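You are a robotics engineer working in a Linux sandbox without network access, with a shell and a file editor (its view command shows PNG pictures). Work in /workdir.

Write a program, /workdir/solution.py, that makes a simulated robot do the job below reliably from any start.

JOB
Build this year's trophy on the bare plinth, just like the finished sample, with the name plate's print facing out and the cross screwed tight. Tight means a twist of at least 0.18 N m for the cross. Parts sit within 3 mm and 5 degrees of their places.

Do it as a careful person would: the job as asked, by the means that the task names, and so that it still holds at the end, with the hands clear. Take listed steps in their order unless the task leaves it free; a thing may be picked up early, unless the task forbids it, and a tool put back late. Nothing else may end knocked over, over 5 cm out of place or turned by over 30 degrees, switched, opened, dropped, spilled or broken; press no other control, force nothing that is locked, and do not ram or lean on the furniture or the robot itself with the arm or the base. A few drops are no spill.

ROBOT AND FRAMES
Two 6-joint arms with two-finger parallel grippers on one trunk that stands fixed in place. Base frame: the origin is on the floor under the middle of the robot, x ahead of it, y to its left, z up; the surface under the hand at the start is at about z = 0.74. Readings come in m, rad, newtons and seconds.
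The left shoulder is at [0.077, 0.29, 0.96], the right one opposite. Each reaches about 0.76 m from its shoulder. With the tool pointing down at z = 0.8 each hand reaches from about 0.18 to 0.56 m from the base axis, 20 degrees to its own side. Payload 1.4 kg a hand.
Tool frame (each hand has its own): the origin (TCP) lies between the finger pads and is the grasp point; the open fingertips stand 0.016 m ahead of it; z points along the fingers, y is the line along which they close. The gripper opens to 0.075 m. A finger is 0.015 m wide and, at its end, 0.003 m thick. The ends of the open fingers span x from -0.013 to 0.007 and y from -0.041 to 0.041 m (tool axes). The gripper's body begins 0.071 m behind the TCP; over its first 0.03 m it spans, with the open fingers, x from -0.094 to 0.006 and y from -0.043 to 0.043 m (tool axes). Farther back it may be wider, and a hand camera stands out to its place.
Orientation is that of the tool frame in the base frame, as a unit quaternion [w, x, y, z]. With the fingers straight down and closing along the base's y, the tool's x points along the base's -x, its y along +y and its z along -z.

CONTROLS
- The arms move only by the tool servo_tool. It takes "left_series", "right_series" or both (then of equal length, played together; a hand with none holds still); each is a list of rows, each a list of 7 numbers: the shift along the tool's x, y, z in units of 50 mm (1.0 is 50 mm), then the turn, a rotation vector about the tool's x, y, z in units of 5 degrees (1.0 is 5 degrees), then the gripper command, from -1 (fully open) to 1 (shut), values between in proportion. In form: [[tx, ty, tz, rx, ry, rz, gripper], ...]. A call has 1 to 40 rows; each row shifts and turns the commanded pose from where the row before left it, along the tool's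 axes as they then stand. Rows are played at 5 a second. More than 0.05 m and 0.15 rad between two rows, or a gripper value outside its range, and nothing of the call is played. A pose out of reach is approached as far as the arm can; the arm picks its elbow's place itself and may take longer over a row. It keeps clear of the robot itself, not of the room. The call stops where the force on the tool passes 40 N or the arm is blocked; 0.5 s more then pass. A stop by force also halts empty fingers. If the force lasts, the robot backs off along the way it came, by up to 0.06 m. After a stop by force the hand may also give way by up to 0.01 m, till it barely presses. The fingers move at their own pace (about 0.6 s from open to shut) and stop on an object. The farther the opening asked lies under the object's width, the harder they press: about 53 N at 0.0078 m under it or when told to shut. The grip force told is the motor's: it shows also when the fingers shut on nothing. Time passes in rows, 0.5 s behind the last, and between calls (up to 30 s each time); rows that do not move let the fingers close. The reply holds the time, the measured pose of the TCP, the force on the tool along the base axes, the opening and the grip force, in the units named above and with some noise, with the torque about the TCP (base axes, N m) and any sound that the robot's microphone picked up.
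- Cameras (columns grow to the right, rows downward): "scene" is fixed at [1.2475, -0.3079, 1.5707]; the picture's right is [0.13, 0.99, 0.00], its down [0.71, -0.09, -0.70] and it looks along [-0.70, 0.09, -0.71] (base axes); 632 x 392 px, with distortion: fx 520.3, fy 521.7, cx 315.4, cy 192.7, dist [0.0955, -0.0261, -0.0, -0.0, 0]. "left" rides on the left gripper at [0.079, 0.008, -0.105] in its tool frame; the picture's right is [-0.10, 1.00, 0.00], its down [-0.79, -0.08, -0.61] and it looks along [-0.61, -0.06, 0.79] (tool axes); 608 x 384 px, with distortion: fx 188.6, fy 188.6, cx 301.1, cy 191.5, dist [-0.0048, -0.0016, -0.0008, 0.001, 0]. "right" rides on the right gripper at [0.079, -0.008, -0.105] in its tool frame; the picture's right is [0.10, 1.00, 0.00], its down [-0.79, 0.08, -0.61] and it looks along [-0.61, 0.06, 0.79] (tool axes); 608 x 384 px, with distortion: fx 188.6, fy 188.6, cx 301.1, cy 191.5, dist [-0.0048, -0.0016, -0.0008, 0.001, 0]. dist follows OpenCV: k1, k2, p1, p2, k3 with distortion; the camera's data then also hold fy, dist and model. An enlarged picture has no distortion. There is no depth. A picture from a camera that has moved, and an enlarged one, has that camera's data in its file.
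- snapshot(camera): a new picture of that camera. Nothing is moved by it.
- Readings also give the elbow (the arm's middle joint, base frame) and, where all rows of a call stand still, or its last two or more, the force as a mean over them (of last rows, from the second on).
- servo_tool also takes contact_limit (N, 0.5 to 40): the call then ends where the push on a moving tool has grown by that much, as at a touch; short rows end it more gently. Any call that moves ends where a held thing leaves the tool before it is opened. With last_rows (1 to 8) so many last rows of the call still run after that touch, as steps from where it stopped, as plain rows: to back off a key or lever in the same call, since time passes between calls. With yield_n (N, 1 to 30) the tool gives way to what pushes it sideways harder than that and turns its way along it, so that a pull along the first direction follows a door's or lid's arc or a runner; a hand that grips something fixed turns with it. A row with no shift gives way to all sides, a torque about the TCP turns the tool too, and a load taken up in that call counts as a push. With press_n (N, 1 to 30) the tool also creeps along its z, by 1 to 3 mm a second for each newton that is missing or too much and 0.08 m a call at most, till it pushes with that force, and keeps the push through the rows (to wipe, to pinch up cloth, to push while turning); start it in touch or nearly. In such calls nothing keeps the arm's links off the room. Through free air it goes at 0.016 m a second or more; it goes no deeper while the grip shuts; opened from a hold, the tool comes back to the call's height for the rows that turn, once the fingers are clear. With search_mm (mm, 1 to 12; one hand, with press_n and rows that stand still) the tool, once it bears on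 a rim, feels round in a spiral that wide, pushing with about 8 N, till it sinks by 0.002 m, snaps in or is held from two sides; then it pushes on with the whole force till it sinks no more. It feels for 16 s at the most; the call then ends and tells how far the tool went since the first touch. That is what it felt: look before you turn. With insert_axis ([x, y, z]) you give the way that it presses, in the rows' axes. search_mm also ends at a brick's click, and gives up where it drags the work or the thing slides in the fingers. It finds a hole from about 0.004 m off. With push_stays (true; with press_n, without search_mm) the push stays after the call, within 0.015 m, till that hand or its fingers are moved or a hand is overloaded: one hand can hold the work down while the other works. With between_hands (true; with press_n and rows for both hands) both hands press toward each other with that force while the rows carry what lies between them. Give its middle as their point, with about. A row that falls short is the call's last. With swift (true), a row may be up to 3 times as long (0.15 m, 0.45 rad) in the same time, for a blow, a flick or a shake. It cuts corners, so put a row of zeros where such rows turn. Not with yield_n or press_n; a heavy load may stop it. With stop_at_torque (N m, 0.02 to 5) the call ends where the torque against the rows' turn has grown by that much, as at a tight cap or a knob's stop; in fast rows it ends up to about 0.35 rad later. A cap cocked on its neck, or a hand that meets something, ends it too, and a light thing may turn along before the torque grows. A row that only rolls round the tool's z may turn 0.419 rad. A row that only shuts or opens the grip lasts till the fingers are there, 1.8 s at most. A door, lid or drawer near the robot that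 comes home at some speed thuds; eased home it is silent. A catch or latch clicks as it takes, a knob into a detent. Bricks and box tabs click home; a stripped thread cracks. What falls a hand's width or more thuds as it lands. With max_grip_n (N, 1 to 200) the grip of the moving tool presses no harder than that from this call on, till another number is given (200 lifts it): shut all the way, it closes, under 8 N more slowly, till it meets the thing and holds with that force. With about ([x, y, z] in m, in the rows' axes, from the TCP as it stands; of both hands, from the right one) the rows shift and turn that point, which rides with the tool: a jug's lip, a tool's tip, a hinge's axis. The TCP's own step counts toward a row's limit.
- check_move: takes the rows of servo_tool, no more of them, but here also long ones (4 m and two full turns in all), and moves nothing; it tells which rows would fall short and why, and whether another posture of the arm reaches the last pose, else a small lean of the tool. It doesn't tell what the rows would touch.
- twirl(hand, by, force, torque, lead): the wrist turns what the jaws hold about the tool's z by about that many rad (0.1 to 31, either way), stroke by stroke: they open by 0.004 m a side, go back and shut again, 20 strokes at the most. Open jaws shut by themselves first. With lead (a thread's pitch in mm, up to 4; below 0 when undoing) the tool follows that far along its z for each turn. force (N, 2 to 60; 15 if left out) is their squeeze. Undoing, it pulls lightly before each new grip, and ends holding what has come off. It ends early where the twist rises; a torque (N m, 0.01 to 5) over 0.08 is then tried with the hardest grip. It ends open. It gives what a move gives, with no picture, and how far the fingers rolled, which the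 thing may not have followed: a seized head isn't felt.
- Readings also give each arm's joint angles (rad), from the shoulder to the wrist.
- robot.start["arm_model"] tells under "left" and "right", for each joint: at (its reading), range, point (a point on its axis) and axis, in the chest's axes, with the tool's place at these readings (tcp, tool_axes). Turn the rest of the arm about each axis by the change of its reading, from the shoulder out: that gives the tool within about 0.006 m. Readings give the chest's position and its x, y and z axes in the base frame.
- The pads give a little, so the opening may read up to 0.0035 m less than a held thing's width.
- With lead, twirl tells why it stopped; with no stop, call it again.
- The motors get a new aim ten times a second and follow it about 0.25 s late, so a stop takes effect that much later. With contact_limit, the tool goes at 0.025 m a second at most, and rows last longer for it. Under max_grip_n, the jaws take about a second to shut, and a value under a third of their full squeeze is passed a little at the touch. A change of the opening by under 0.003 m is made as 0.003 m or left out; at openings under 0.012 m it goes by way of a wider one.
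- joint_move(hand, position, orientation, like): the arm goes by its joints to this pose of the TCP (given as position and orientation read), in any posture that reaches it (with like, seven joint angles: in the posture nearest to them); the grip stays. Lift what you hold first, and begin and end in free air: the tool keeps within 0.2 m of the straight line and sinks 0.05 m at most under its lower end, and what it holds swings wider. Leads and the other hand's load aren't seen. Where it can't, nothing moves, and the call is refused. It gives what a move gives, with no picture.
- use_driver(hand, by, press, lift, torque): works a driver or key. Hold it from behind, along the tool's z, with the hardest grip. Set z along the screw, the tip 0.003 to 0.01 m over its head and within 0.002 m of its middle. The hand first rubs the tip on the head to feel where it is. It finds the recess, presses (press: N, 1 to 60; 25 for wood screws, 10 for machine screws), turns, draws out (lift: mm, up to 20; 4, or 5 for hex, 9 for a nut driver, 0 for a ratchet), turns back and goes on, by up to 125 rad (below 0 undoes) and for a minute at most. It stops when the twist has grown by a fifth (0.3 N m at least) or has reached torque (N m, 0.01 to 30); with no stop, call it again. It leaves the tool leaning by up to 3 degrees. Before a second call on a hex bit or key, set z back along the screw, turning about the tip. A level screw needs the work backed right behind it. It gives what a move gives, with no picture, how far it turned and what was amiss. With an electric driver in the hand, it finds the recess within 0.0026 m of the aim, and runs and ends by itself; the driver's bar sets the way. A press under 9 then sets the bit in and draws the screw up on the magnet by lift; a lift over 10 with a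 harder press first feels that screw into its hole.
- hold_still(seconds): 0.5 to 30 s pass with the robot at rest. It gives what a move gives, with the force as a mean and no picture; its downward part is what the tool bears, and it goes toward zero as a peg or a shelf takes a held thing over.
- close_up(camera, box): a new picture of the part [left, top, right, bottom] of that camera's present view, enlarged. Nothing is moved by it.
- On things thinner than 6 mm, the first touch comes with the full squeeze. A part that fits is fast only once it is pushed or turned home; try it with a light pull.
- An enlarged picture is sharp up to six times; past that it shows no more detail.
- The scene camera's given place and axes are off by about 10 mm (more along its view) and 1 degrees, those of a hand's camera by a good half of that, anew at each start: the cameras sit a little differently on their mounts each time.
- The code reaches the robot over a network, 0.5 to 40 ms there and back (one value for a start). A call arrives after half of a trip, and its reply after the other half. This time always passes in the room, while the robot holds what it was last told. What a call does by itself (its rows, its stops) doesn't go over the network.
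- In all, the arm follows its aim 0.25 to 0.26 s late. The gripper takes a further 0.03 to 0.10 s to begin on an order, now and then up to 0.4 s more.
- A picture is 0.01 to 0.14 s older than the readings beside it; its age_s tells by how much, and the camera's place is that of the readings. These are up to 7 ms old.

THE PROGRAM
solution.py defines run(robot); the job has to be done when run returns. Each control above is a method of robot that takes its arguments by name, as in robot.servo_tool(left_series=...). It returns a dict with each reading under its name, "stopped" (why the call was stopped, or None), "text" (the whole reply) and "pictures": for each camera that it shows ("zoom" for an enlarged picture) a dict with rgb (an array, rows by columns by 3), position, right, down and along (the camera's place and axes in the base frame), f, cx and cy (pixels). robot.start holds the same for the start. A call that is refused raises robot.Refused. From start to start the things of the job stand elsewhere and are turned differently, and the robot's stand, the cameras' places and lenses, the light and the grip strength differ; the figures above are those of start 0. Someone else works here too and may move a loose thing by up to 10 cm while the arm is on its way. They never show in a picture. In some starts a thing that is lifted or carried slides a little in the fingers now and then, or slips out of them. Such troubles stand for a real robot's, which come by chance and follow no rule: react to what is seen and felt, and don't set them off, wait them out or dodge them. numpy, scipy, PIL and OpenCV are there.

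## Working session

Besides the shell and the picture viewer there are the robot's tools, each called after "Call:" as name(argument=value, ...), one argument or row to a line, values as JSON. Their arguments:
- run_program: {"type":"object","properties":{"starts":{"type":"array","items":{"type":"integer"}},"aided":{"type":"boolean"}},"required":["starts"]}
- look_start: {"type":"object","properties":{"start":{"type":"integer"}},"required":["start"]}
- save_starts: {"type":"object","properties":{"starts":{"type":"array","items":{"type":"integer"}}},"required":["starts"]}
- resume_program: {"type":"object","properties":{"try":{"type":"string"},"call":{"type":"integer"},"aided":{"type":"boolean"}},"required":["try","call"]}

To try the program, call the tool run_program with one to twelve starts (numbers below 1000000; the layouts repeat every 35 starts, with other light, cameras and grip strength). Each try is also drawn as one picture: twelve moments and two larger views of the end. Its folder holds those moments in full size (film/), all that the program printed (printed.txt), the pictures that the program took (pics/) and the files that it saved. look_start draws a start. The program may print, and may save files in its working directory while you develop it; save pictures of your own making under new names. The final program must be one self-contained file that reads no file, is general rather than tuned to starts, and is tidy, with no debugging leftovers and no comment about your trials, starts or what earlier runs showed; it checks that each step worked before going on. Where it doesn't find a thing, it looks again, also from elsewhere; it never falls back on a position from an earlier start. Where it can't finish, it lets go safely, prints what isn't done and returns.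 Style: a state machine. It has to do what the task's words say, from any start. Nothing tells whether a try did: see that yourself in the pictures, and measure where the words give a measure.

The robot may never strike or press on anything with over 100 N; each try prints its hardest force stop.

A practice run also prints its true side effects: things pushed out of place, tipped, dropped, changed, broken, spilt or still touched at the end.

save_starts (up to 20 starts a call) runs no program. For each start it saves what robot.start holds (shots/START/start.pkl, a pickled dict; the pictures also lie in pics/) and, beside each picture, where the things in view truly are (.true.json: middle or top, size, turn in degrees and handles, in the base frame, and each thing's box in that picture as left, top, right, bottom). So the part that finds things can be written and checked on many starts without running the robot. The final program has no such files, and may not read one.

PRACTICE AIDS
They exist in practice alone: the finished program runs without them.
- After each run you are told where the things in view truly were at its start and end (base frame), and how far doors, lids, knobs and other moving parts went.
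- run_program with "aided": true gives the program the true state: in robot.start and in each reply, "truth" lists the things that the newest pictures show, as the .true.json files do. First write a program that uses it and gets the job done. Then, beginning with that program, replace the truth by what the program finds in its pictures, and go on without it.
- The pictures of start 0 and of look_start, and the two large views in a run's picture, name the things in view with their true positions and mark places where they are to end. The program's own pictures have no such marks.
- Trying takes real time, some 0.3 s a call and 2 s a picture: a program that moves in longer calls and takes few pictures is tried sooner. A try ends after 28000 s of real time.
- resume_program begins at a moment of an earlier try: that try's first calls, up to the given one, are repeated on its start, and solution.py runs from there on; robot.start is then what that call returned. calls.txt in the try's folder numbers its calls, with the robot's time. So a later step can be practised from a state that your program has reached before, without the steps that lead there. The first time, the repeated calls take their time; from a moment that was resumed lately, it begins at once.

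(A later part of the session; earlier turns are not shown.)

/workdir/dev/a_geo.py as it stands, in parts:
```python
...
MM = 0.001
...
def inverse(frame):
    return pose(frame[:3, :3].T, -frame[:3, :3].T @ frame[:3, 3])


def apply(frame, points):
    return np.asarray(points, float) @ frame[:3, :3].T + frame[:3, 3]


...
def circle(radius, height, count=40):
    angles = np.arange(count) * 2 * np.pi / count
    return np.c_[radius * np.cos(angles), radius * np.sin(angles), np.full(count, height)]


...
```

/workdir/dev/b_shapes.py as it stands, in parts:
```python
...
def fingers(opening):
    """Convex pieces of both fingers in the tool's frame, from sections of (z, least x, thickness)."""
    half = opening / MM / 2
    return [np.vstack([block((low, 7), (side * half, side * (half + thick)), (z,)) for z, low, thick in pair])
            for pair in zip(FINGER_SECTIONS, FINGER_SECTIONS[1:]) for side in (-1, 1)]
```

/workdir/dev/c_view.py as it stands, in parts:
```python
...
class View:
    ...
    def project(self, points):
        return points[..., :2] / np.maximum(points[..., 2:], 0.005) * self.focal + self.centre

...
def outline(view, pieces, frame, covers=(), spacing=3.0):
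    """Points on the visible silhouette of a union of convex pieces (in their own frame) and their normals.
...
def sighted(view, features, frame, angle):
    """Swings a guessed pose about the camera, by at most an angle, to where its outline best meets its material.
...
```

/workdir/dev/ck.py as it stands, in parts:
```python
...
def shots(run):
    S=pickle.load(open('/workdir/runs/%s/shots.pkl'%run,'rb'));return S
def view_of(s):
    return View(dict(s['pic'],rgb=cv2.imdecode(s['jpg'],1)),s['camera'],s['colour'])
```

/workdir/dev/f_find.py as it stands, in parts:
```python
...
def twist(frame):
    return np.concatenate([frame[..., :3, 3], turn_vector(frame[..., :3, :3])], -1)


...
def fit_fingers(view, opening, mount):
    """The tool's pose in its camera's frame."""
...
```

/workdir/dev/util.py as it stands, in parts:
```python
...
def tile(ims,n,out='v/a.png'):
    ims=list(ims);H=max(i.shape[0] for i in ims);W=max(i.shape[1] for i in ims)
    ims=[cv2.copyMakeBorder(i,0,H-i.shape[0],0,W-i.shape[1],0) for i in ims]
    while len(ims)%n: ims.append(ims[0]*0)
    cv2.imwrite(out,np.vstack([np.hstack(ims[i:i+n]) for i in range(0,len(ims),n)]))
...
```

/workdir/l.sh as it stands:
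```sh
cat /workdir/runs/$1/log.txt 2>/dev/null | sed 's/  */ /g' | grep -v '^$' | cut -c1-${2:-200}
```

```bash
cd /workdir && cat dev/g_plan.py; cat dev/ck.py dev/util.py sh.py dev/ed.py
```

```text
# ---------------------------------------------------------------- the table, and ways to take things

TABLE = 0.74
TALLEST = 0.25              # nothing on the table stands higher than this
GRID = np.mgrid[0.14:0.87:0.04, -0.72:0.73:0.04].reshape(2, -1).T       # places at which the table is looked at
POST_OPENING = 26 * MM      # lets the fingers swing freely about the top of the cross
APPROACH = 0.045            # the hand comes straight down from this far above a grasp


def footprint(points):
    """The least upright box around some points."""
    (x, y), (length, width), degrees = cv2.minAreaRect(np.float32(points[:, :2]) * 1000)
    return prism(x * MM, y * MM, points[:, 2].max(), length * MM, width * MM, degrees * DEG)


def solid(shape, frame):
    """The obstacle that a thing makes."""
    points = apply(frame, shape.points)
    if (isinstance(shape, TurnedPart) or shape is CROSS) and abs(frame[2, 2]) > 0.95:
        return prism(*frame[:2, 3], points[:, 2].max(), radius=shape.radius)
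    return footprint(points)


class Bench:
    """What is known of the table and the things on it."""

    def __init__(self):
        self.table = TABLE
        self.bare = np.zeros(len(GRID), bool)       # where the table's top has been seen
        self.plinth = self.sample = None
        self.plinth_lost = False
        self.loose = {}                             # poses of the things that lie on the table
        self.last_seen = {}                         # their last known poses, which outlast a loss
        self.built = []                             # names of the things that are in place on the plinth
        self.holder_empty = False
        self.clutter = []                           # obstacles for whatever else was seen

    def enter(self, name, frame):
        self.loose[name] = self.last_seen[name] = frame
        self.clutter = [thing for thing in self.clutter if distances([thing], frame[:3, 3]) > 0.005]

    def add_clutter(self, obstacle):
        """Of two estimates of one thing, the lower one is kept."""
        same = [thing for thing in self.clutter if np.linalg.norm(thing[:2] - obstacle[:2]) < 0.025]
        self.clutter = [thing for thing in self.clutter if np.linalg.norm(thing[:2] - obstacle[:2]) >= 0.025]
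        self.clutter.append(min(same + [obstacle], key=lambda thing: thing[2]))

    @property
    def grid(self):
        return np.c_[GRID, np.full(len(GRID), self.table)]

    def room(self):
        """The table, and walls to either side beyond which there may be anything."""
        sides = np.r_[GRID[self.bare, 1], -0.62, 0.5]
        return [prism(0.5, 0, self.table, 1.4, 3.0), prism(0.5, sides.min() - 0.5, 2.0, 2.0, 1.0),
                prism(0.5, sides.max() + 0.5, 2.0, 2.0, 1.0)]

    def unknown(self):
        """The obstacles while it is not known what stands where."""
        return self.obstacles() + [prism(0.8, 0, self.table + TALLEST, 0.9, 3.0), prism(0.5, 0, self.table + 0.06, 1.0, 3.0)]

    def covers(self, camera, name, place):
        """The other things that stand between a camera and a place, in the camera's frame."""
        solids = [apply(frame, AT_REST[other].points) for other, frame in self.loose.items() if other != name]
        solids += [apply(self.plinth, np.vstack(placed(other))) for other in self.built
                   if other != name and (name not in self.built or other == "name plate")]
        if name not in self.built:
            solids += [apply(self.plinth, piece) for piece in PLINTH_BLOCK + ROD]
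        solids = [apply(inverse(camera), points) for points in solids]
        return [points for points in solids if points[:, 2].min() > 0.005
                and np.linalg.norm(points.mean(0)) < np.linalg.norm(place - camera[:3, 3])]

    def trophies(self, without=()):
        """The obstacles that the plinth, what is built on it and the sample make."""
        found = []
        for plinth, names in ((self.plinth, set(self.built) - set(without)), (self.sample, SHAPES)):
            if plinth is not None:
                found += [footprint(apply(plinth, PLINTH_POINTS))]
                found += [solid(SHAPES[name], plinth @ goal_on_plinth(name)) for name in names]
        if self.plinth is not None and "rod" not in without:
            found.append(prism(*apply(self.plinth, ROD_LENGTH * UP), radius=ROD_RADIUS))
        return found

    def things(self, without=()):
        return (self.clutter + self.trophies(without)
                + [solid(AT_REST[name], frame) for name, frame in self.loose.items() if name not in without])

    def obstacles(self, without=()):
        return self.room() + self.things(without)

    def free_spots(self, name):
        near = cdist(GRID, GRID) < 0.06
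        return self.grid[(near @ self.bare.astype(int) >= 7) & (distances(self.things([name]), self.grid) > 0.05)]


def pinching(point, floor, heading, lean):
    """The tool's pose with its pads over a point and its lowest corner at a height."""
    axes = leaning(heading, lean)
    position = point - axes @ PAD_POINT
    position[2] = floor - np.min(FINGER_CORNERS @ axes[2])
    return pose(axes, position)


def heading_of(tool):
    return wrap(bearing(tool[:3, 1]) - np.pi / 2)


def lean_of(tool):
    return float(np.arctan2(-tool[2, 0], -tool[2, 2]))


def carrying(frame, hold, heading):
    """The tool's pose that holds a thing at a pose, turned about the thing's upright to give a heading."""
    swing = heading - heading_of(frame @ inverse(hold))
    return pose(turn(swing * UP) @ frame[:3, :3], frame[:3, 3]) @ inverse(hold)


def outward_of(arm, frame):
    return bearing(frame[:3, 3] - arm.linkage.base)


def workable(arm, tools, lifts, slack=0.07):
    """For each tool pose: does the arm reach it at all these heights above it?"""
    lifted = np.stack([shifted(np.array(tools), lift * UP) for lift in lifts], 1)
    return arm.linkage.slack(arm.posture(lifted)).min(1) > slack


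def grasp_choices(name, frame, outward):
    """Families of tool poses that take a resting thing: the opening that they need, and each pose with its cost."""
    place, leans = frame[:3, 3], np.arange(-24, 58, 3) * DEG

    def family(point, floor, headings, best_lean, weight, extra=0.0):
        return [(pinching(point, floor, heading, lean), weight * abs(lean - best_lean * DEG) + abs(wrap(heading - outward)) + extra)
                for lean in leans for heading in headings]

    if name == "name plate":
        ahead = bearing(frame[:3, 0]) + np.array([0, np.pi])
        return [(WIDEST, family(place, place[2] + 18 * MM, ahead, 39, 4) + family(place, place[2] + 27 * MM, ahead, 39, 4, 2)),
                (0.022, family(place, place[2] + 20 * MM, ahead + np.pi / 2, 24, 2, 1))]
    if name == "cross":
        along = bearing(frame[:3, 2]) + np.array([0, np.pi])
        bar, middle = apply(frame, [26 * MM * UP, CROSS.middle])
        return [(0.048, family(bar, bar[2] - 4.5 * MM, along, -6, 4)),
                (0.058, family(middle, bar[2] - 4.5 * MM, along + np.pi / 2, 30, 2, 1))]
    part = STACK[name]
    return [(min(WIDEST, part.width + 0.016), family(place, place[2] + part.pinch, outward + np.arange(-135, 136, 15) * DEG, 44, 6))]


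def deliverable(arm, bench, name, holds, opening):
    """For each way of holding a thing: can the arm bring it to its place on the plinth?"""
    if name == "name plate":
        tools = bench.plinth @ goal_on_plinth(name) @ np.linalg.inv(holds)
        good = workable(arm, tools, (0, 0.05))
        for lift in (0, 0.03):
            postures = arm.posture(shifted(tools[good], lift * UP))
            good[good] = arm.clearance(postures, bench.obstacles([name]), opening, alone=True) > 0.006
        return good
    tip = bench.plinth @ pose(None, ROD_LENGTH * UP)
    tools = [carrying(tip, hold, outward_of(arm, tip)) for hold in holds]
    steep = np.array([lean_of(tool) > (60 if name == "cross" else 33) * DEG and abs(tool[2, 1]) < 0.3 for tool in tools])
    return steep & workable(arm, tools, (0.04, 0, -0.01) if name == "cross" else (0.04, 0, -0.05))


Grasp = namedtuple("Grasp", "cost arm hold opening direct")


def plan_grasps(arms, bench, name, frame):
    """The ways to take a thing, the best first. Those that lead straight to its place come before all others."""
    grasps, things, shape = [], bench.things([name]) + bench.room()[1:], SHAPES[name]
    marks = apply(frame, (shape.middle + shape.corners) / 2)
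    for arm in arms:
        for opening, choices in grasp_choices(name, frame, outward_of(arm, frame)):
            tools, costs = map(np.array, zip(*choices))
            keep = workable(arm, tools, (0, APPROACH))
            if not keep.any():
                continue
            tools, holds, postures = tools[keep], np.linalg.inv(tools[keep]) @ frame, arm.posture(tools[keep])
            gaps = np.minimum(*(arm.clearance(arm.posture(shifted(tools, lift * UP)), things, opening, alone=True)
                                for lift in (0, APPROACH)))
            heights = arm.clearance(postures, bench.room()[:1], opening, alone=True)
            hidden = sum(weight * ~arm.sees(arm.posture(shifted(tools, lift * UP)), marks, things, opening, True).all(1)
                         for lift, weight in ((APPROACH, 4), (0.004, 2)))
            direct = deliverable(arm, bench, name, holds, opening)
            reach = np.linalg.norm(frame[:2, 3] - arm.linkage.base[:2])
            costs = costs[keep] + np.maximum(0.02 - gaps, 0) * 250 + hidden + 3 * reach + 20 * ~direct
            grasps += [Grasp(costs[index], arm, holds[index], opening, direct[index])
                       for index in np.flatnonzero((gaps > 0.003) & (heights > 0.0005) & (direct | (name != "name plate")))]
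    return sorted(grasps, key=lambda grasp: grasp.cost)


def plan_relay(arm, bench, name, hold, lay):
    """A pose on free table in which the arm can leave a thing lying as it lay, for a better grasp."""
    shape, arms = SHAPES[name], (arm, arm.other)
    rest = resting(shape, lay[:3, :3])
    frames = np.array([standing(*spot, yaw) @ rest for spot in bench.free_spots(name) for yaw in np.arange(0, 360, 20) * DEG]
                      ).reshape(-1, 4, 4)
    frames = frames[workable(arm, frames @ inverse(hold), (0, APPROACH), 0.12)]
    gaps = arm.clearance(arm.posture(frames @ inverse(hold)), bench.things([name]) + bench.room()[1:], arm.opening + 0.016, True)
    frames, gaps = frames[gaps > 0.015], gaps[gaps > 0.015]
    costs = [min(6 * abs(np.linalg.norm(frame[:2, 3] - each.linkage.base[:2]) - 0.42)
                 + np.hypot(*frame[:2, 2]) * abs(wrap(bearing(frame[:3, 2]) - outward_of(each, frame))) for each in arms)
             + 0.5 * abs(wrap(heading_of(frame @ inverse(hold)) - outward_of(arm, frame))) - 50 * min(gap, 0.04)
             for frame, gap in zip(frames, gaps)]
    trials = [(grasp.cost, index) for index in np.argsort(costs)[:10]
              for grasp in plan_grasps(arms, bench, name, frames[index])[:1]]
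    if not trials:
        raise Trouble("there is no free place to put the %s" % name)
    return frames[min(trials)[1]]


def turning_grip(cross, heading, lean, lift=0.0):
    """The tool's pose on the top of the cross as it stands on the rod."""
    return pinching(cross[:3, 3], cross[2, 3] + 33 * MM + lift, heading, lean)


def plan_strokes(arms, bench, cross):
    """The arm, the lean and the range of headings that leave most room for quarter turns of the cross."""
    best = []
    for arm, lean in ((arm, lean) for arm in arms for lean in np.array([55, 62, 69]) * DEG):
        headings = outward_of(arm, cross) + np.arange(-70, 71, 5) * DEG
        postures = arm.posture(np.array([turning_grip(cross, heading, lean) for heading in headings]))
        gaps = arm.clearance(postures, bench.obstacles(SHAPES), POST_OPENING, alone=True)
        room = np.minimum(np.minimum(2 * arm.linkage.slack(postures), 0.3), np.nan_to_num(gaps) * 25)
        best += [(room[low:low + 21].min() - 0.002 * abs(low - 4) - 0.3 * (lean - 55 * DEG), arm, lean, headings[low:low + 21])
                 for low in range(9)]
    room, *choice = max(best, key=lambda choice: choice[0])
    if room < -0.08:
        raise Trouble("neither arm can turn the cross")
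    return choice


def plan_hold_down(arm, bench, sweep):
    """The pose in which a shut hand bears on the plinth, clear of the other arm's postures."""
    points = apply(bench.plinth, block((-8, -35), (-46, 46), (0,)))
    choices = [(pinching(point, point[2], outward_of(arm, bench.plinth) + aside, lean), abs(lean - 0.6) + abs(aside) / 2 + index // 2)
               for index, point in enumerate(points) for lean in np.arange(20, 61, 5) * DEG for aside in np.arange(-70, 71, 10) * DEG]
    tools, costs = map(np.array, zip(*choices))
    keep = workable(arm, tools, (0, APPROACH))
    gaps = np.inf
    for lift in (0.012, APPROACH):
        postures = arm.posture(shifted(tools[keep], lift * UP))
        gaps = np.minimum(gaps, np.minimum(arm.clearance(postures, bench.obstacles(), 0.0, alone=True) + 0.01,
                                           arm.apart(postures, arm.other, sweep, 0.0)))
    if not np.any(gaps > 0.012):
        raise Trouble("the %s hand has no room to hold the plinth down" % arm.side)
    return tools[keep][np.argmin(costs[keep] - 200 * np.minimum(gaps, 0.021))]
import sys,glob,time
sys.path[:0]=['/workdir','/workdir/dev']
for f in 'a_geo b_shapes c_view d_body e_arm f_find g_plan h_sight i_job x_truth x_dev'.split(): exec(compile(open('/workdir/dev/%s.py'%f).read(),f,'exec'),globals())
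def ck(run,call):
    return restore(sorted(glob.glob('/workdir/runs/%s/ck_%04d*'%(run,call)),key=os.path.getmtime)[-1],None)
def shots(run):
    S=pickle.load(open('/workdir/runs/%s/shots.pkl'%run,'rb'));return S
def view_of(s):
    return View(dict(s['pic'],rgb=cv2.imdecode(s['jpg'],1)),s['camera'],s['colour'])
import sys,pickle,time,glob; sys.path[:0]=['/workdir','/workdir/dev']
def load(g,*fs):
    for f in fs: exec(compile(open(f'/workdir/dev/{f}.py').read(),f,'exec'),g)
import numpy as np, cv2
np.set_printoptions(precision=4,suppress=True,linewidth=200)
def tile(ims,n,out='v/a.png'):
    ims=list(ims);H=max(i.shape[0] for i in ims);W=max(i.shape[1] for i in ims)
    ims=[cv2.copyMakeBorder(i,0,H-i.shape[0],0,W-i.shape[1],0) for i in ims]
    while len(ims)%n: ims.append(ims[0]*0)
    cv2.imwrite(out,np.vstack([np.hstack(ims[i:i+n]) for i in range(0,len(ims),n)]))
def crop(rgb,u,size=380,label='',flip=True,pad=10,centre=None,r=None):
    c=(u.min(0)+u.max(0))/2 if centre is None else np.array(centre); r=r or np.abs(u-c).max()+pad; s=size/2/r*(-1 if flip else 1)
    im=cv2.warpAffine(np.ascontiguousarray(rgb[:,:,::-1]).astype(np.uint8),np.array([[s,0,size/2-s*c[0]],[0,s,size/2-s*c[1]]]),(size,size),flags=cv2.INTER_CUBIC)
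    for a in size/2+s*(u-c): cv2.circle(im,(int(a[0]*8),int(a[1]*8)),5,(0,255,0),-1,cv2.LINE_AA,3)
    cv2.putText(im,label,(4,14),0,.45,(0,255,255));return im
import sys;sys.path[:0]=['/workdir/dev']
from util import *
load(globals(),'a_geo','b_shapes','c_view')
# sh.py run idx... : overlay of stored fits
r=sorted(glob.glob('runs/%s*'%sys.argv[1]))[-1] if '/' not in sys.argv[1] else sys.argv[1]
S=pickle.load(open(r+'/shots.pkl','rb'));ims=[]
import os;sc=float(os.environ.get('S',.8))
idx=[j for a in sys.argv[2:] for j in (range(int(a.split(':')[0]),int(a.split(':')[1])+1) if ':' in a else [int(a)])]
for i in idx:
    s=S[i];rgb=cv2.imdecode(s['jpg'],1);v=View(dict(s['pic'],rgb=rgb));im=np.ascontiguousarray(rgb[:,:,::-1])
    for k,(pcs,G) in enumerate(s['fits']):
        for u in v.project(apply(G,outline(v,pcs,G,spacing=6)[0])): cv2.circle(im,(int(u[0]*8),int(u[1]*8)),7,[(0,255,0),(255,255,0),(255,0,255)][k%3],-1,cv2.LINE_AA,3)
    im=cv2.resize(im[::-1,::-1],None,fx=sc,fy=sc,interpolation=cv2.INTER_AREA);cv2.putText(im,'%d %s %s'%(i,s['side'],(s['notes'] or [''])[0][:30]),(4,14),0,.45,(0,255,255));ims.append(im)
tile(ims,int(os.environ.get('N',4)))
def edit(p,*pairs):
    p='/workdir/dev/'+p+'.py';s=open(p).read()
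    for a,b in pairs:
        assert s.count(a)==1,(p,a,s.count(a))
        s=s.replace(a,b)
    open(p,'w').write(s)
def between(p,a,b,new):
    p='/workdir/dev/'+p+'.py';s=open(p).read();i=s.index(a);j=s.index(b,i) if b else len(s);open(p,'w').write(s[:i]+new+s[j:])
```

```bash
cd /workdir && cat dev/h_sight.py
```

```text
# ---------------------------------------------------------------- looking about

def around(obstacle, height):
    """A ring of points a little outside an obstacle."""
    return circle(np.hypot(*obstacle[3:5]) + obstacle[6] + 0.01, height, 8) + [*obstacle[:2], 0]


def well_inside(shown):
    """The places of the grid that are shown together with their four neighbours."""
    return shown & (~shown @ (cdist(GRID, GRID) < 0.05) == 0)


class Lookout:
    """Finds out where the hands and the things truly are."""

    def __init__(self, arms, bench):
        self.arms, self.bench = arms, bench
        self.random = np.random.default_rng(1)

    def rest_posture(self, arm, variant=0):
        sign = np.sign(arm.linkage.base[1])
        heading, lean, x, y = ((-0.15, 0.35, 0.26, 0.31), (-0.5, 0.45, 0.29, 0.22), (0.1, 0.15, 0.25, 0.27))[variant % 3]
        return arm.posture(pose(leaning(sign * heading, lean), (x, sign * y, self.bench.table + 0.32)))

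    def rest(self, arm, obstacles):
        if np.abs(arm.joints - self.rest_posture(arm)).max() > 0.1:
            arm.go(self.rest_posture(arm), obstacles)

    def viewpoints(self, arm, obstacles, low, high, count, towards=None):
        """Random postures that are clear of the obstacles, with the TCP between two corners."""
        places = self.random.uniform(low, high, (count, 3))
        aims = places - arm.linkage.base if towards is None else towards - places
        headings = np.arctan2(aims[:, 1], aims[:, 0]) + self.random.uniform(-0.8, 0.8, count)
        leans = self.random.uniform(*((-0.3, 0.6) if towards is None else (0, 1.1)), count)
        postures = arm.posture(np.array([pose(leaning(*angles), place) for place, *angles in zip(places, headings, leans)]))
        postures = postures[arm.linkage.slack(postures) > 0.12]
        return postures[arm.clearance(postures, obstacles) > 0.03]

    def high_viewpoints(self, arm, count, towards=None):
        """Viewpoints on the arm's own side that are safe whatever stands on the table."""
        near, far = np.sort(np.sign(arm.linkage.base[1]) * np.array([-0.1, 0.42]))
        return self.viewpoints(arm, self.bench.unknown(), (0.2, near, self.bench.table + 0.2),
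                               (0.55, far, self.bench.table + 0.38), count, towards)

    def measure_hand(self, arm, calibration):
        for variant in range(3):
            arm.go(self.rest_posture(arm, variant), self.bench.unknown())
            view = arm.look(apply(arm.tool, block((7,), (-45, 45), (16, -20))))
            fit = fit_fingers(view, arm.opening, arm.mount)
            note('fingers',fit.support,fit.error,twist(inverse(arm.mount)@inverse(fit.frame))/MM)
            if fit.support > 0.8:
                return calibration.add_fingers(arm, fit)
        raise Trouble("the %s fingers were not found in their camera's picture" % arm.side)

    def find_plinth(self):
        """Searches for the plinth that is being built on. Returns the arm that sees it, and its fit."""
        bench = self.bench
        for variant in (1, 2, 0):
            for arm in self.arms:
                arm.go(self.rest_posture(arm, variant), bench.unknown())
                for place in dark_blocks(arm.look(), bench.table)[:3]:
                    if bench.sample is None or np.linalg.norm(place - bench.sample[:3, 3]) > 0.05:
                        fit = first_plinth_fit(arm.look(place + PLINTH_POINTS, 1.8), place, bench.built)
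                        if fit:
                            return arm, fit
        raise Trouble("the plinth was not found")

    def find_plinth_again(self):
        arm, fit = self.find_plinth()
        self.bench.plinth, self.bench.plinth_lost = self.upright(arm.camera, fit.frame), False

    def calibrate(self):
        """Looks at the plinth from many postures to learn how each arm's readings are off."""
        bench, obstacles = self.bench, self.bench.unknown()
        for arm in self.arms:
            self.rest(arm, obstacles)
        calibration = Calibration(self.arms, bench.table)
        for arm in self.arms:
            self.measure_hand(arm, calibration)
        calibration.add_plinth(*self.find_plinth())
        for arm in self.arms:
            self.rest(arm.other, obstacles)
            used, points = [arm.joints], apply(calibration.plinth, PLINTH_POINTS)
            postures = self.high_viewpoints(arm, 3000, points.mean(0))
            postures = postures[arm.sees(postures, points).all(1)]
            while calibration.agreeing(arm) < 7:
                if len(used) > 14 or not len(postures):
                    raise Trouble("the sightings of the plinth disagree")
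                apart = np.linalg.norm(postures[:, None] - used, axis=2).min(1)
                used.append(postures[np.argsort(apart)[int(len(apart) * (0.5 if len(used) < 2 else 0.95))]])
                arm.go(used[-1], obstacles)
                doubt = 1 / (1 + calibration.agreeing(arm))
                view = arm.look(apply(calibration.plinth, PLINTH_POINTS), 1.25 + 0.7 * doubt)
                fit = fit_plinth(view, inverse(arm.camera) @ calibration.plinth, 0.015 * doubt, 0.04 * doubt)
                note(arm.side,fit.support,twist(inverse(calibration.plinth)@arm.camera@fit.frame)/MM)
                if fit.support > 0.85:
                    calibration.add_plinth(arm, fit)
        bench.plinth = calibration.plinth
        bench.table = bench.plinth[2, 3] - PLINTH_HEIGHT
        note('cal',calibration.values/MM,*[np.linalg.norm(calibration.sighting_misses(a),axis=1) for a in self.arms])

    def find_sample(self, arm, view):
        bench = self.bench
        for place in dark_blocks(view, bench.table):
            if np.linalg.norm(place - bench.plinth[:3, 3]) > 0.1:
                close = arm.look(np.vstack([place + PLINTH_POINTS, place + 0.2 * UP]), 1.4)
                fit = first_plinth_fit(close, place, list(SHAPES))
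                if fit:
                    return self.upright(arm.camera, fit.frame)
        return None

    def upright(self, camera, frame):
        """A plinth's pose on the table, from its pose in a camera's frame."""
        seen = camera @ frame
        return standing(*seen[:2, 3], self.bench.table + PLINTH_HEIGHT, bearing(seen[:3, 0]))

    @staticmethod
    def legible(eyes, points):
        """For each eye and point on the table: is the view near and steep enough to tell what lies there?"""
        return np.sum((points - eyes) ** 2, -1) < 0.75 * (eyes - points)[..., 2]

    def in_view(self, arm, points, obstacles):
        return arm.sees(arm.joints, points, obstacles)[0] & self.legible(arm.camera[:3, 3], points)

    def scan(self, arm):
        """Brings the bench up to date with all that one wide picture shows. Returns the places of unexplained things."""
        bench, view, into = self.bench, arm.look(), inverse(arm.camera)
        if bench.sample is None:
            bench.sample = self.find_sample(arm, view)
        tall, eye = bench.trophies(), arm.camera[:3, 3]
        shown = self.in_view(arm, bench.grid, tall)
        columns, rows = view.project(apply(into, bench.grid[shown])).T.astype(int)
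        bench.bare[shown] |= view.maps["table"][rows.clip(0, view.height - 1), columns.clip(0, view.width - 1)] > 0.8
        known, confirmed, leads = np.zeros((view.height, view.width), bool), [], []

        def zone_of(pieces, frame):
            distance = np.linalg.norm(apply(frame, pieces[0]).mean(0) - eye)
            return grown(silhouette(view, pieces, into @ frame), int(view.focal * 0.005 / distance) + 1)

        filled = view.maps["yellow"] + view.maps["white"] > 0.5
        bench.clutter = [thing for thing in bench.clutter if not self.in_view(arm, around(thing, bench.table), tall).all()
                         or filled[zone_of([around(thing, bench.table)], np.eye(4))].mean() > 0.03]
        for name, frame in list(bench.loose.items()):
            shape, zone = AT_REST[name], zone_of(AT_REST[name].pieces, frame)
            if not self.in_view(arm, apply(frame, shape.corners), bench.things([name])).all():
                known |= zone
            elif view.maps[shape.material][zone].sum() > 0.4 * silhouette(view, shape.pieces, into @ frame).sum():
                known |= zone
                confirmed.append(name)
            else:
                note('gone',name)
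                del bench.loose[name]
        for patch in patches(view, 12):
            place = view.on_plane(centroid(patch), bench.table + 0.008)
            rim = grown(patch, 3) & ~grown(patch, 1)
            if (known[patch].mean() < 0.3 and view.maps["table"][rim].mean() > 0.3 and self.legible(eye, place)
                    and unblocked(eye[None], place[None], tall, 0.003)[0] and not self.examine(arm, view, patch, confirmed)):
                leads.append(place)
        return leads

    def examine(self, arm, view, patch, confirmed):
        """Takes a close look at an unexplained patch, and enters it as one of the job's things (True) or as clutter."""
        bench = self.bench
        edge = np.argwhere(grown(patch, 2) & ~grown(patch, 1))[:, ::-1]
        spread = np.array([view.on_plane(pixel, bench.table) for pixel in edge])
        middle = view.on_plane(centroid(patch), bench.table)
        if arm.sees(arm.joints, spread, bench.trophies()).mean() < 0.5 or np.ptp(spread, axis=0).max() > 0.2:
            return False
        close = arm.look(spread, 1.6)
        pixel = close.project(apply(inverse(arm.camera), middle))
        near = sorted(patches(close, 0.3 * patch.sum()), key=lambda other: np.linalg.norm(centroid(other) - pixel))
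        names = [name for name in AT_REST if name not in confirmed + bench.built and (name != "holder" or bench.holder_empty)]
        covers = arm.finger_covers() + bench.covers(arm.camera, None, middle + 0.03 * unit(arm.camera[:3, 3] - middle))
        found = identify(close, near[0], bench.table, names, covers) if near else None
        if found:
            bench.enter(*found)
            confirmed.append(found[0])
            return True
        if not view.contains(edge, 1).all() or view.maps["table"][edge[:, 1], edge[:, 0]].mean() < 0.55:
            return False
        sight = middle - arm.camera[:3, 3]
        depth = np.ptp(spread @ level(bearing(sight)))
        height = min(depth * -sight[2] / np.hypot(*sight[:2]), np.ptp(spread, axis=0).max())
        bench.add_clutter(footprint(spread + height * UP))
        note('clutter',footprint(spread + height * UP))
        return False

    def survey(self, wanted, hint=None):
        """Looks over the table from fresh viewpoints until the wanted things are found.

        With a hint it looks near that place first; without one it goes on until little is left unseen.
        """
        bench = self.bench
        reach = np.min([np.linalg.norm(GRID - arm.linkage.base[:2], axis=1) for arm in self.arms], 0)
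        worth, doubt = 1.0 * (reach < 0.74) * (np.abs(GRID[:, 1]) < 0.62), np.full(len(GRID), 6.0)
        if hint is not None:
            worth *= 1 + 30 * (np.linalg.norm(GRID - hint[:2], axis=1) < 0.14)
        for arm in self.arms:
            self.rest(arm, bench.obstacles())
        choices = []
        for arm in self.arms:
            postures = self.high_viewpoints(arm, 1200)[:200]
            eyes = (arm.linkage.forward(postures) @ arm.mount)[:, None, :3, 3]
            shown = self.legible(eyes, bench.grid) & arm.sees(postures, bench.grid, alone=True)
            choices += [(arm, *choice) for choice in zip(postures, well_inside(shown))]
        for _ in range(14):
            arm, posture, expected = choices.pop(int(np.argmax([worth @ choice[2] for choice in choices])))
            found = all(name in bench.loose for name in wanted)
            if found and (hint is not None or bench.sample is not None and worth @ expected < 25):
                break
            self.rest(arm.other, bench.unknown())
            arm.go(posture, bench.unknown())
            leads = self.scan(arm)
            note('survey',arm.side,arm.camera[:3,3],worth@expected,len(bench.loose),np.array(leads)[:,:2].tolist() if leads else '')
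            worth *= np.where(well_inside(self.in_view(arm, bench.grid, bench.trophies())), 0.05, np.where(expected, 0.5, 1))
            for lead in leads:
                near = np.linalg.norm(GRID - lead[:2], axis=1) < 0.04
                worth[near], doubt[near] = doubt[near], doubt[near] / 3

    def measure(self, arm, name, frame, shift, tilt=0.01, border=1.5):
        """A thing's pose as this arm now sees it, or None if it is not near the given pose."""
        shape = (AT_REST if name in self.bench.loose else SHAPES)[name]
        view = arm.look(apply(frame, shape.corners + np.sign(shape.corners - shape.middle) * shift), border)
        covers = arm.finger_covers() + self.bench.covers(arm.camera, name, frame[:3, 3])
        fit = fit_thing(view, shape, inverse(arm.camera) @ frame, shift, tilt, covers)
        note('measure',name,fit.support,share(view,shape.material,shape.pieces,fit.frame),(twist(inverse(frame)@arm.camera@fit.frame)/MM).round(1),fit=(shape.pieces,fit.frame))
        if name == "name plate" and name in self.bench.built and print_reversed(view, fit.frame):
            return None
        return arm.camera @ fit.frame if fit.support > 0.55 else None

    def misplacement(self, arm, plinth, name, yaw=0.0):
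        """How far a thing is from its place on the plinth, along and about its own axes; None if it is not seen there."""
        goal = arm.camera @ plinth @ goal_on_plinth(name) @ pose(turn(yaw * UP))
        seen = self.measure(arm, name, goal, 0.005 if name == "cross" else 0.003, (0.02, 0.02, 0.1))
        return None if seen is None else twist(inverse(goal) @ seen)

    def watch(self, watcher, across, postures):
        """Puts an arm where it sees the whole trophy across a heading, clear of the other arm's postures.

        Returns the plinth's pose in its camera's frame.
        """
        bench = self.bench
        tip = apply(bench.plinth, ROD_LENGTH * UP)
        points = np.vstack([apply(bench.plinth, PLINTH_POINTS), tip - 0.02 * UP, tip + circle(0.025, 0.02, 6)])
        choices = self.viewpoints(watcher, bench.obstacles(), tip + [-0.25, -0.3, -0.02], tip + [0.1, 0.3, 0.15], 6000, tip)
        choices = choices[watcher.sees(choices, points, alone=True).all(1) & watcher.sees(choices, points[:-6]).all(1)]
        choices = choices[watcher.apart(choices, watcher.other, postures) > 0.035]
        if not len(choices):
            raise Trouble("the %s arm finds no place to watch the rod from" % watcher.side)
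        sights = tip - (watcher.linkage.forward(choices) @ watcher.mount)[:, :3, 3]
        lengths = np.linalg.norm(sights, axis=1)
        costs = (np.abs(np.abs(wrap(np.arctan2(sights[:, 1], sights[:, 0]) - across)) - np.pi / 2) * 3
                 + np.abs(np.arcsin(-sights[:, 2] / lengths) - 20 * DEG) * 3 + lengths * 8)
        note('watch',len(choices),costs.min(),sights[np.argmin(costs)],across/DEG)
        watcher.go(choices[np.argmin(costs)], bench.obstacles())
        return self.measure_plinth(watcher)

    def face_trophy(self, arm):
        """Puts an arm in front of the trophy and the other at rest. Returns the plinth's pose in its camera's frame."""
        self.rest(arm.other, self.bench.obstacles())
        return self.watch(arm, bearing(self.bench.plinth[:3, 1]) - 0.4 * np.sign(arm.linkage.base[1]), [arm.other.joints])

    def measure_plinth(self, arm):
        bench = self.bench
        view = arm.look(apply(bench.plinth, PLINTH_POINTS), 1.3)
        fit = fit_plinth(view, inverse(arm.camera) @ bench.plinth, 0.006, 0.015, arm.finger_covers(), bench.built)
        note('plinth',fit.support,twist(inverse(bench.plinth)@arm.camera@fit.frame)/MM,fit=(PLINTH_FACE,fit.frame))
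        bench.plinth_lost = fit.support < 0.6
        if bench.plinth_lost:
            raise Trouble("the plinth is not where it was")
        return fit.frame
```

```bash
cd /workdir && sh l.sh 042_start14 160 | head -30; S=.6 N=3 python3 sh.py runs/042_start14 0:5; echo; sh l.sh 042_start7 200 | grep -v -E '^[0-9]+\[[0-9]+\] (settle|sight|measure|plinth)' | head -120
```

```text
0[-1] == CALIBRATE None
7[0] fingers 0.41 0.19 [-3.3 9.71 1.78 -0.38 0.34 -1.18]
10[1] fingers 0.46 0.32 [ 0.15 5.82 0.81 -0.92 -0.42 0.37]
13[2] fingers 0.45 0.38 [ 0.04 5.72 1.17 -0.96 -0.4 -0.21]
13[2] TROUBLE the left fingers were not found in their camera's picture
13[2] == RECOVER None
 truth [([0.37, -0.06, 0.84], -90.0, 0)]
17[2] == CALIBRATE None
24[3] fingers 0.42 0.36 [ 0.41 6.05 -0.25 -0.61 -0.36 0.79]
27[4] fingers 0.44 0.34 [ 0.22 6.09 0.34 0.09 -0.18 1.57]
30[5] fingers 0.47 0.40 [ 0.14 5.77 0.9 -1. -0.53 0.2 ]
30[5] TROUBLE the left fingers were not found in their camera's picture
30[5] == RECOVER None
 truth [([0.37, -0.06, 0.84], -90.0, 0)]
34[5] == CALIBRATE None
41[6] fingers 0.41 0.17 [-3.25 10.1 0.87 -0.97 -0.02 -0.88]
44[7] fingers 0.43 0.31 [ 0.38 5.92 -0.23 -1.18 -0.04 -0.24]
47[8] fingers 0.46 0.33 [ 0.14 5.98 0.68 0.02 -0.19 0.77]
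47[8] TROUBLE the left fingers were not found in their camera's picture
47[8] == RECOVER None
 truth [([0.37, -0.06, 0.84], -90.0, 0)]
51[8] == CALIBRATE None
58[9] fingers 0.41 0.23 [-3.25 10.41 0.17 -1.39 0.09 0.04]
61[10] fingers 0.43 0.36 [ 0.41 6. -0.24 -1.14 -0.4 1.38]
64[11] fingers 0.47 0.39 [ 0.14 5.82 0.9 -0.78 -0.59 0.42]
64[11] TROUBLE the left fingers were not found in their camera's picture
64[11] == RECOVER None
 truth [([0.37, -0.06, 0.84], -90.0, 0)]
68[11] == CALIBRATE None
75[12] fingers 0.40 0.18 [-3.28 9.65 1.65 -1.34 0.47 0.54]

0[-1] == CALIBRATE None
7[0] fingers 0.97 0.21 [-0.48 -2.98 8.04 4.92 -1.68 1.75]
10[1] fingers 0.94 0.32 [ 1.09 -1.48 -2.06 0.74 4.65 7.24]
14[3] first [0.52 0. 0.76] 1.00 [False, False, False]
17[4] left 0.99 [ 1.96 0.84 -2.62 -6.59 7.79 2.44]
20[5] left 0.97 [-4.13 -0.51 -0.69 4.46 8.08 -3.77]
23[6] left 0.98 [-1.61 -1.68 2.56 -1.81 1.98 0.75]
26[7] left 0.98 [ 0.83 3.41 1.16 -0.92 4.72 5.92]
29[8] left 0.95 [-2.96 0.54 1.28 -0.58 2.48 0.22]
32[9] left 0.99 [ 0.34 -0.61 1.1 -0.91 1.54 0.53]
37[10] right 0.99 [-10.61 24.56 -8.03 23.31 64.46 -2.56]
40[11] right 1.00 [ 11.71 -17.52 0.1 -41.94 12.83 -5.43]
43[12] right 0.99 [ -0.83 -2.66 -0.51 -9.19 1.82 -10.32]
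46[13] right 0.99 [ 3.47 -1.87 -2.52 -0.75 3.98 -2.09]
49[14] right 0.96 [-0.97 0.24 0.99 -1.63 -0.66 -2.68]
52[15] right 0.99 [-0.4 4.58 1.23 -1.26 -6.2 -0.22]
55[16] right 0.98 [ 0.23 1.99 0.77 0.24 1.04 -4.1 ]
55[16] cal [-40.19 24.31 -7.43 13.13 -30.43 31.39 0.76 1.69 4.18 -0.05 -0.03 0.12 -0.4 -9.62 1.6 13.23 5.93 -2.44 -60.22 -14.07 -22.1 0.96 3.19 -1.89 -0.07 0.05 0.22 1.1
 -3.26 -0.89 -0.76 -29.89 535.01 -0.46 769.24 24.76] [1.56 3.6 2.19 3.39 3.26 2.26 2.01] [3.06 2.08 2.83 3.94 2.37 4.53 2.09]
55[16] == SURVEY None
62[19] identify [('crown', 0.57), ('collar', 0.53)]
66[23] identify [('round foot', 0.99), ('cone', 0.22)]
67[24] identify [('cross', 0.9), ('medium ring', 0.36)]
68[25] identify [('small ring', 0.95), ('neck', 0.39)]
69[26] identify [('collar', 0.98), ('crown', 0.8)]
69[26] survey right [ 0.2 -0.13 1.11] 90.00 4 [[0.29891570431556, 0.1248282765061714], [0.3004577624050493, 0.03653403429527122], [0.2993721716413619, 0.08646369153949765], [0.30491177631865873, -0.16
75[28] first [0.73 0.16 0.76] 0.65 [True, True, False]
76[29] identify [('medium ring', 0.96), ('cross', 0.37)]
76[29] survey left [0.19 0.19 1.09] 107.75 5 [[0.5195044713530442, 0.32095484650754713]]
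82[31] first [0.74 0.13 0.76] 0.67 [True, True, True]
82[31] survey right [ 0.17 -0.37 1.13] 60.40 5 
88[33] identify [('cone', 0.99), ('collar', 0.37)]
89[34] identify [('large ring', 0.97), ('cross', 0.31)]
90[35] identify [('crown', 0.98), ('collar', 0.82)]
90[35] survey left [0.27 0.28 1.1 ] 50.50 8 
96[37] identify [('neck', 0.94), ('small ring', 0.43)]
97[38] identify [('name plate', 0.91), ('large ring', 0.32)]
97[38] print -0.62 1338.04 True 0.19
97[38] survey right [ 0.35 -0.18 1.11] 45.10 10 
103[40] identify [('round foot', 0.3)]
103[40] clutter [0.77 0.3 0.82 0.04 0.06 0.03 0. ]
103[40] survey left [0.38 0.29 1.08] 31.05 10 [[0.7534757123595336, 0.2936389833528978]]
107[42] identify [('round foot', 0.19)]
107[42] clutter [0.76 0.29 0.83 0.04 0.06 0.03 0. ]
107[42] survey left [0.42 0.33 1.1 ] 26.85 10 [[0.7530240665439498, 0.2998725362566304]]
112[43] survey right [ 0.37 -0.33 1.12] 23.95 10 
117[44] survey left [0.12 0.35 1.07] 22.02 10 
122[45] survey right [ 0.27 -0.17 1.09] 20.01 10 
125[46] survey right [ 0.19 -0.34 1.13] 14.76 10 
128[47] survey right [ 0.41 -0.27 1.12] 13.12 10 
133[48] survey left [0.25 0.08 1.03] 10.62 10 
138[49] survey right [ 0.29 -0.06 1.12] 10.40 10 
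138[49] == CHOOSE None
138[49] == PICK name plate
138[49] pick name plate right 45.00 16.77 2.62 0.07
149[52] closed 69.20 70.35
151[52] == ROUTE name plate
152[53] == INSERT_PLATE name plate
156[55] slot 0.99 0.99 miss [ -4.5 5. 39.3 -6.3 -30.7 -5.5] hold [-0.3 -0.1 0.1 -3.6 1.9 -7.4]
159[56] slot 0.99 0.96 miss [ 0.1 -3.6 10.2 -4.5 2.9 -3.1] hold [ 0.3 -0. -0.2 1.8 -8.2 1.6]
162[57] slot 0.99 0.94 miss [ 1.8 1.7 5.8 17.5 -1.6 -9.8] hold [-0.2 0. 0. -0.3 -2.3 -2.9]
165[58] slot 1.00 0.88 miss [-0. 0. -0.6 10. 10. -9.7] hold [-0.1 0. -0. 0.5 3.9 -0.2]
168[59] slot 0.95 0.92 miss [ 0.2 0.8 -1.3 -14.2 -12.8 10.6] hold [-0.1 0. -0. -1.2 2.6 0. ]
171[60] slot 0.97 0.98 miss [ 2.8 0. 12.7 10.2 -6.6 5.1] hold [ 0.2 -0. -0. 0.5 -4.7 5.4]
175[61] slot 0.99 0.93 miss [ 0.1 0.9 5.1 13. 4.4 -1.3] hold [-0.2 0. 0.1 0.7 -6.9 1.3]
181[62] slot 1.00 0.93 miss [ 2.2 1.2 6.2 9.5 2.2 -5.1] hold [-0.1 0. -0. -1.1 6.1 -6.3]
184[63] slot 1.00 0.84 miss [ 0.2 -0.6 -1.9 -1. 15.4 -5.3] hold [ 0.2 -0.1 -0. -0.4 2.8 0.2]
187[64] slot 0.94 0.96 miss [ 0.3 -0.5 -8.9 -2.9 4.6 -4.8] hold [ 0.6 -0.1 -0.1 -0.5 1.3 -0.9]
 truth [([0.468, -0.011, 0.778], -90.0, 0), ([0.52, -0.01, 0.84], -90.0, 0)]
191[64] == VERIFY name plate
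193[66] print -0.79 3481.39 True 0.19
193[66] == CHOOSE name plate
193[66] == PICK round foot
193[66] pick round foot right 45.00 43.04 1.41 0.07
205[69] closed 56.90 57.99
207[69] == ROUTE round foot
208[70] == THREAD round foot
211[71] watch 311 2.83 [ 0.17 -0.26 -0.12] 32.25
227[78] TROUBLE the round foot did not go on the rod
227[78] == RECOVER round foot
 truth [([0.529, -0.009, 0.945], 46.0, 0), ([0.52, -0.01, 0.84], -90.0, 0)]
232[78] == ROUTE round foot
233[79] == THREAD round foot
238[80] watch 348 2.64 [ 0.21 -0.19 -0.11] 43.71
256[87] lower to -115.31 of -167.31
261[87] == VERIFY round foot
263[89] == CHOOSE round foot
263[89] == PICK large ring
263[89] pick large ring left 45.00 -8.41 1.70 0.06
275[92] closed 45.00 46.01
277[92] == ROUTE large ring
278[93] == THREAD large ring
281[94] watch 327 2.77 [ 0.17 0.27 -0.12] -32.30
299[101] lower to -116.10 of -154.10
304[101] == VERIFY large ring
306[103] == CHOOSE large ring
306[103] == PICK cone
306[103] pick cone left 45.00 2.76 1.48 0.04
342[106] closed 27.80 39.97
344[106] == ROUTE cone
345[107] == THREAD cone
348[108] watch 324 2.44 [ 0.15 0.23 -0.09] -32.30
366[115] lower to -131.23 of -143.23
371[115] == VERIFY cone
373[117] == CHOOSE cone
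373[117] == PICK medium ring
373[117] pick medium ring left 45.00 -14.42 1.46 0.05
388[120] closed 32.50 33.95
390[120] == ROUTE medium ring
391[121] == THREAD medium ring
394[122] watch 318 2.74 [ 0.14 0.25 -0.09] -32.30
418[131] lower to -117.33 of -117.33
423[131] == VERIFY medium ring
425[133] == CHOOSE medium ring
432[134] survey left [0.32 0.16 1.13] 891.00 6 
437[135] survey right [ 0.28 -0.11 1.11] 450.75 6 
440[136] survey right [ 0.36 -0.15 1.11] 207.95 6 
445[137] survey left [0.29 0.17 1.12] 158.53 6 
448[138] survey left [0.36 0.19 1.12] 95.90 6 
451[139] survey left [0.22 0.33 1.11] 75.31 6 
```

View /workdir/v/a.png

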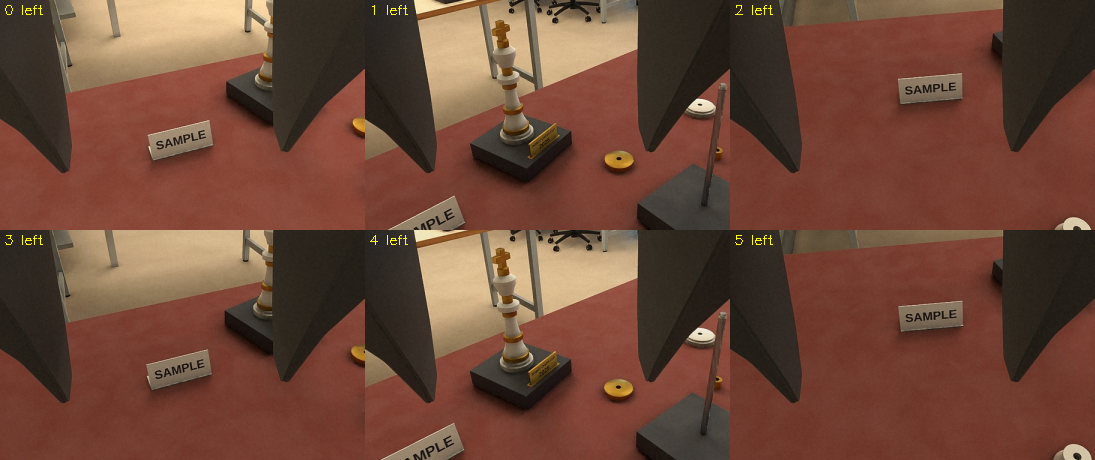

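```bash
cd /workdir && cat > dev/t52.py <<'EOF'
from ck import *
from util import tile
S=shots('042_start14');ims=[]
for s in S[:3]:
    v=view_of(s);m=s['mount']
    pieces=fingers(s['w'])
    sc,fr=sighted(v,[(pieces[:6],'dark')],inverse(m),.15)
    f=fit_fingers(v,s['w'],m)
    print(sc,twist(m@fr)/MM,f.support,twist(m@f.frame)/MM)
    im=np.ascontiguousarray(v.rgb[:,:,::-1]).astype(np.uint8)
    for G,c in((inverse(m),(255,0,0)),(fr,(0,255,255)),(f.frame,(0,255,0))):
        for u in v.project(apply(G,outline(v,pieces[:6],G,spacing=6)[0])): cv2.circle(im,(int(u[0]),int(u[1])),1,c,-1)
    ims+=[im,cv2.cvtColor(np.uint8(v.maps['dark']*255),cv2.COLOR_GRAY2BGR)]
tile(ims,2)
EOF
OMP_NUM_THREADS=1 PYTHONPATH=dev python3 dev/t52.py; grep -h fingers runs/04[0-2]*/log.txt | sed 's/  */ /g' | cut -c1-90 | head -60
```

```text
7[0] fingers 0.96 0.13 [-5.18 -0.2 0.39 2.83 1.3 2.44]
10[1] fingers 0.98 0.21 [ 2.4 1.08 8.59 0.39 1.44 -0.48]
7[0] fingers 0.96 0.17 [ 1.29 -3.25 -10.67 4.81 1.3 -4.6 ]
10[1] fingers 0.96 0.26 [-0.23 2.1 3.71 3. 2.71 9.02]
7[0] fingers 0.41 0.19 [-3.3 9.71 1.78 -0.38 0.34 -1.18]
10[1] fingers 0.46 0.32 [ 0.15 5.82 0.81 -0.92 -0.42 0.37]
13[2] fingers 0.45 0.38 [ 0.04 5.72 1.17 -0.96 -0.4 -0.21]
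13[2] TROUBLE the left fingers were not found in their camera's picture
24[3] fingers 0.42 0.36 [ 0.41 6.05 -0.25 -0.61 -0.36 0.79]
27[4] fingers 0.44 0.34 [ 0.22 6.09 0.34 0.09 -0.18 1.57]
30[5] fingers 0.47 0.40 [ 0.14 5.77 0.9 -1. -0.53 0.2 ]
30[5] TROUBLE the left fingers were not found in their camera's picture
41[6] fingers 0.41 0.17 [-3.25 10.1 0.87 -0.97 -0.02 -0.88]
44[7] fingers 0.43 0.31 [ 0.38 5.92 -0.23 -1.18 -0.04 -0.24]
47[8] fingers 0.46 0.33 [ 0.14 5.98 0.68 0.02 -0.19 0.77]
47[8] TROUBLE the left fingers were not found in their camera's picture
58[9] fingers 0.41 0.23 [-3.25 10.41 0.17 -1.39 0.09 0.04]
61[10] fingers 0.43 0.36 [ 0.41 6. -0.24 -1.14 -0.4 1.38]
64[11] fingers 0.47 0.39 [ 0.14 5.82 0.9 -0.78 -0.59 0.42]
64[11] TROUBLE the left fingers were not found in their camera's picture
75[12] fingers 0.40 0.18 [-3.28 9.65 1.65 -1.34 0.47 0.54]
78[13] fingers 0.47 0.37 [ 0.12 5.88 0.63 -0.73 0.06 0.58]
81[14] fingers 0.46 0.39 [ 0.14 5.89 0.85 -0.44 -0.55 0.86]
81[14] TROUBLE the left fingers were not found in their camera's picture
92[15] fingers 0.39 0.18 [-3.29 10.21 0.64 -1.12 0.31 -0.46]
95[16] fingers 0.42 0.37 [ 0.38 6.06 -0.23 -0.85 -0.19 1.68]
98[17] fingers 0.46 0.34 [ 0.1 5.8 1.11 -0.86 -0.71 1.06]
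98[17] TROUBLE the left fingers were not found in their camera's picture
7[0] fingers 0.86 0.34 [-6.4 -0.04 -0.14 5.78 -1.77 0.19]
10[1] fingers 0.97 0.22 [ 3.27 2.96 -4.45 2.02 -4.38 -3.59]
7[0] fingers 0.98 0.25 [-1. 0.17 -0.1 -2.22 1.47 -3.88]
10[1] fingers 0.97 0.16 [ 0.96 -5.17 -6.24 0.29 -3.07 -1.43]
7[0] fingers 0.97 0.18 [ 1.67 -0.69 -1.22 -0. 1.61 2.37]
10[1] fingers 0.91 0.28 [ 1.11 0.01 0.3 -2.79 -0.65 -4.04]
7[0] fingers 0.96 0.43 [-2.09 -2.11 0.78 -0.54 -4.58 -0.6 ]
10[1] fingers 0.94 0.34 [-0.95 -2.95 2.05 2.07 -0.04 -4.47]
7[0] fingers 0.97 0.39 [-4.29 -0.38 -0.29 2.72 5.34 10.75]
10[1] fingers 0.64 0.40 [ 3.52 -2.84 -0.89 -2.03 -1.29 1. ]
13[2] fingers 0.97 0.31 [-0.37 -3.28 9.16 2.71 4.99 7.48]
7[0] fingers 0.97 0.21 [-0.48 -2.98 8.04 4.92 -1.68 1.75]
10[1] fingers 0.94 0.32 [ 1.09 -1.48 -2.06 0.74 4.65 7.24]
7[0] fingers 0.99 0.26 [ 5.49 -2.52 -9.57 4.73 1.49 -1.83]
10[1] fingers 0.95 0.23 [ 1.34 -1.04 0.37 -1.41 -0.62 1.24]Traceback (most recent call last):
  File "/workdir/dev/t52.py", line 1, in <module>
    from ck import *
  File "/workdir/dev/ck.py", line 3, in <module>
    for f in 'a_geo b_shapes c_view d_body e_arm f_find g_plan h_sight i_job x_truth x_dev'.split(): exec(compile(open('/workdir/dev/%s.py'%f).read(),f,'exec'),globals())
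                                                                                                     ~~~~^^^^^^^^^^^^^^^^^^^^^^^^^^^^^^^^^^^^^^^^^^^^^^^^^^^^^^^^^^^^^^^^^
  File "a_geo", line 6, in <module>
    def shots(run):
    ^^^^^^^^^^
ModuleNotFoundError: No module named 'cv2'
```

View /workdir/v/a.png

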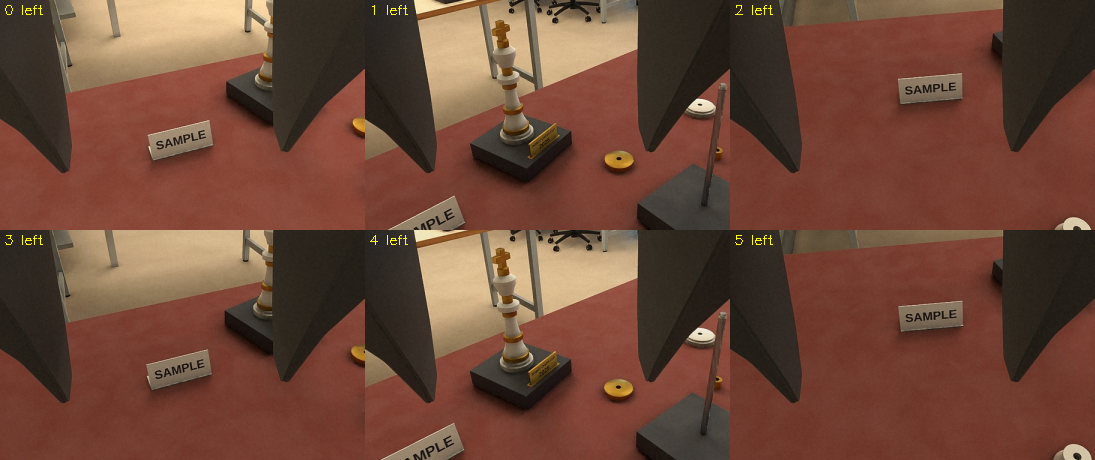

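```bash
cd /workdir && OMP_NUM_THREADS=1 python3 dev/t52.py
```

```text
0.19310588136832918 [  8.1955   4.7044   5.8829 -29.4595  76.4777 -20.1173] 0.4074074074074074 [ 8.4492  4.1046  4.5617 -0.4861  0.3322  1.1445]
0.2139767555299015 [ 4.6046  0.0123  3.3059 -1.4287 42.8819  1.8308] 0.46017699115044247 [ 5.1762  0.4068  2.9926 -0.1942  0.9042 -0.5573]
0.20721965709974458 [ 4.6046  0.0123  3.3059 -1.4287 42.8819  1.8308] 0.45217391304347826 [ 5.3192  0.5292  2.6472 -0.5317  0.9107 -0.0822]
```

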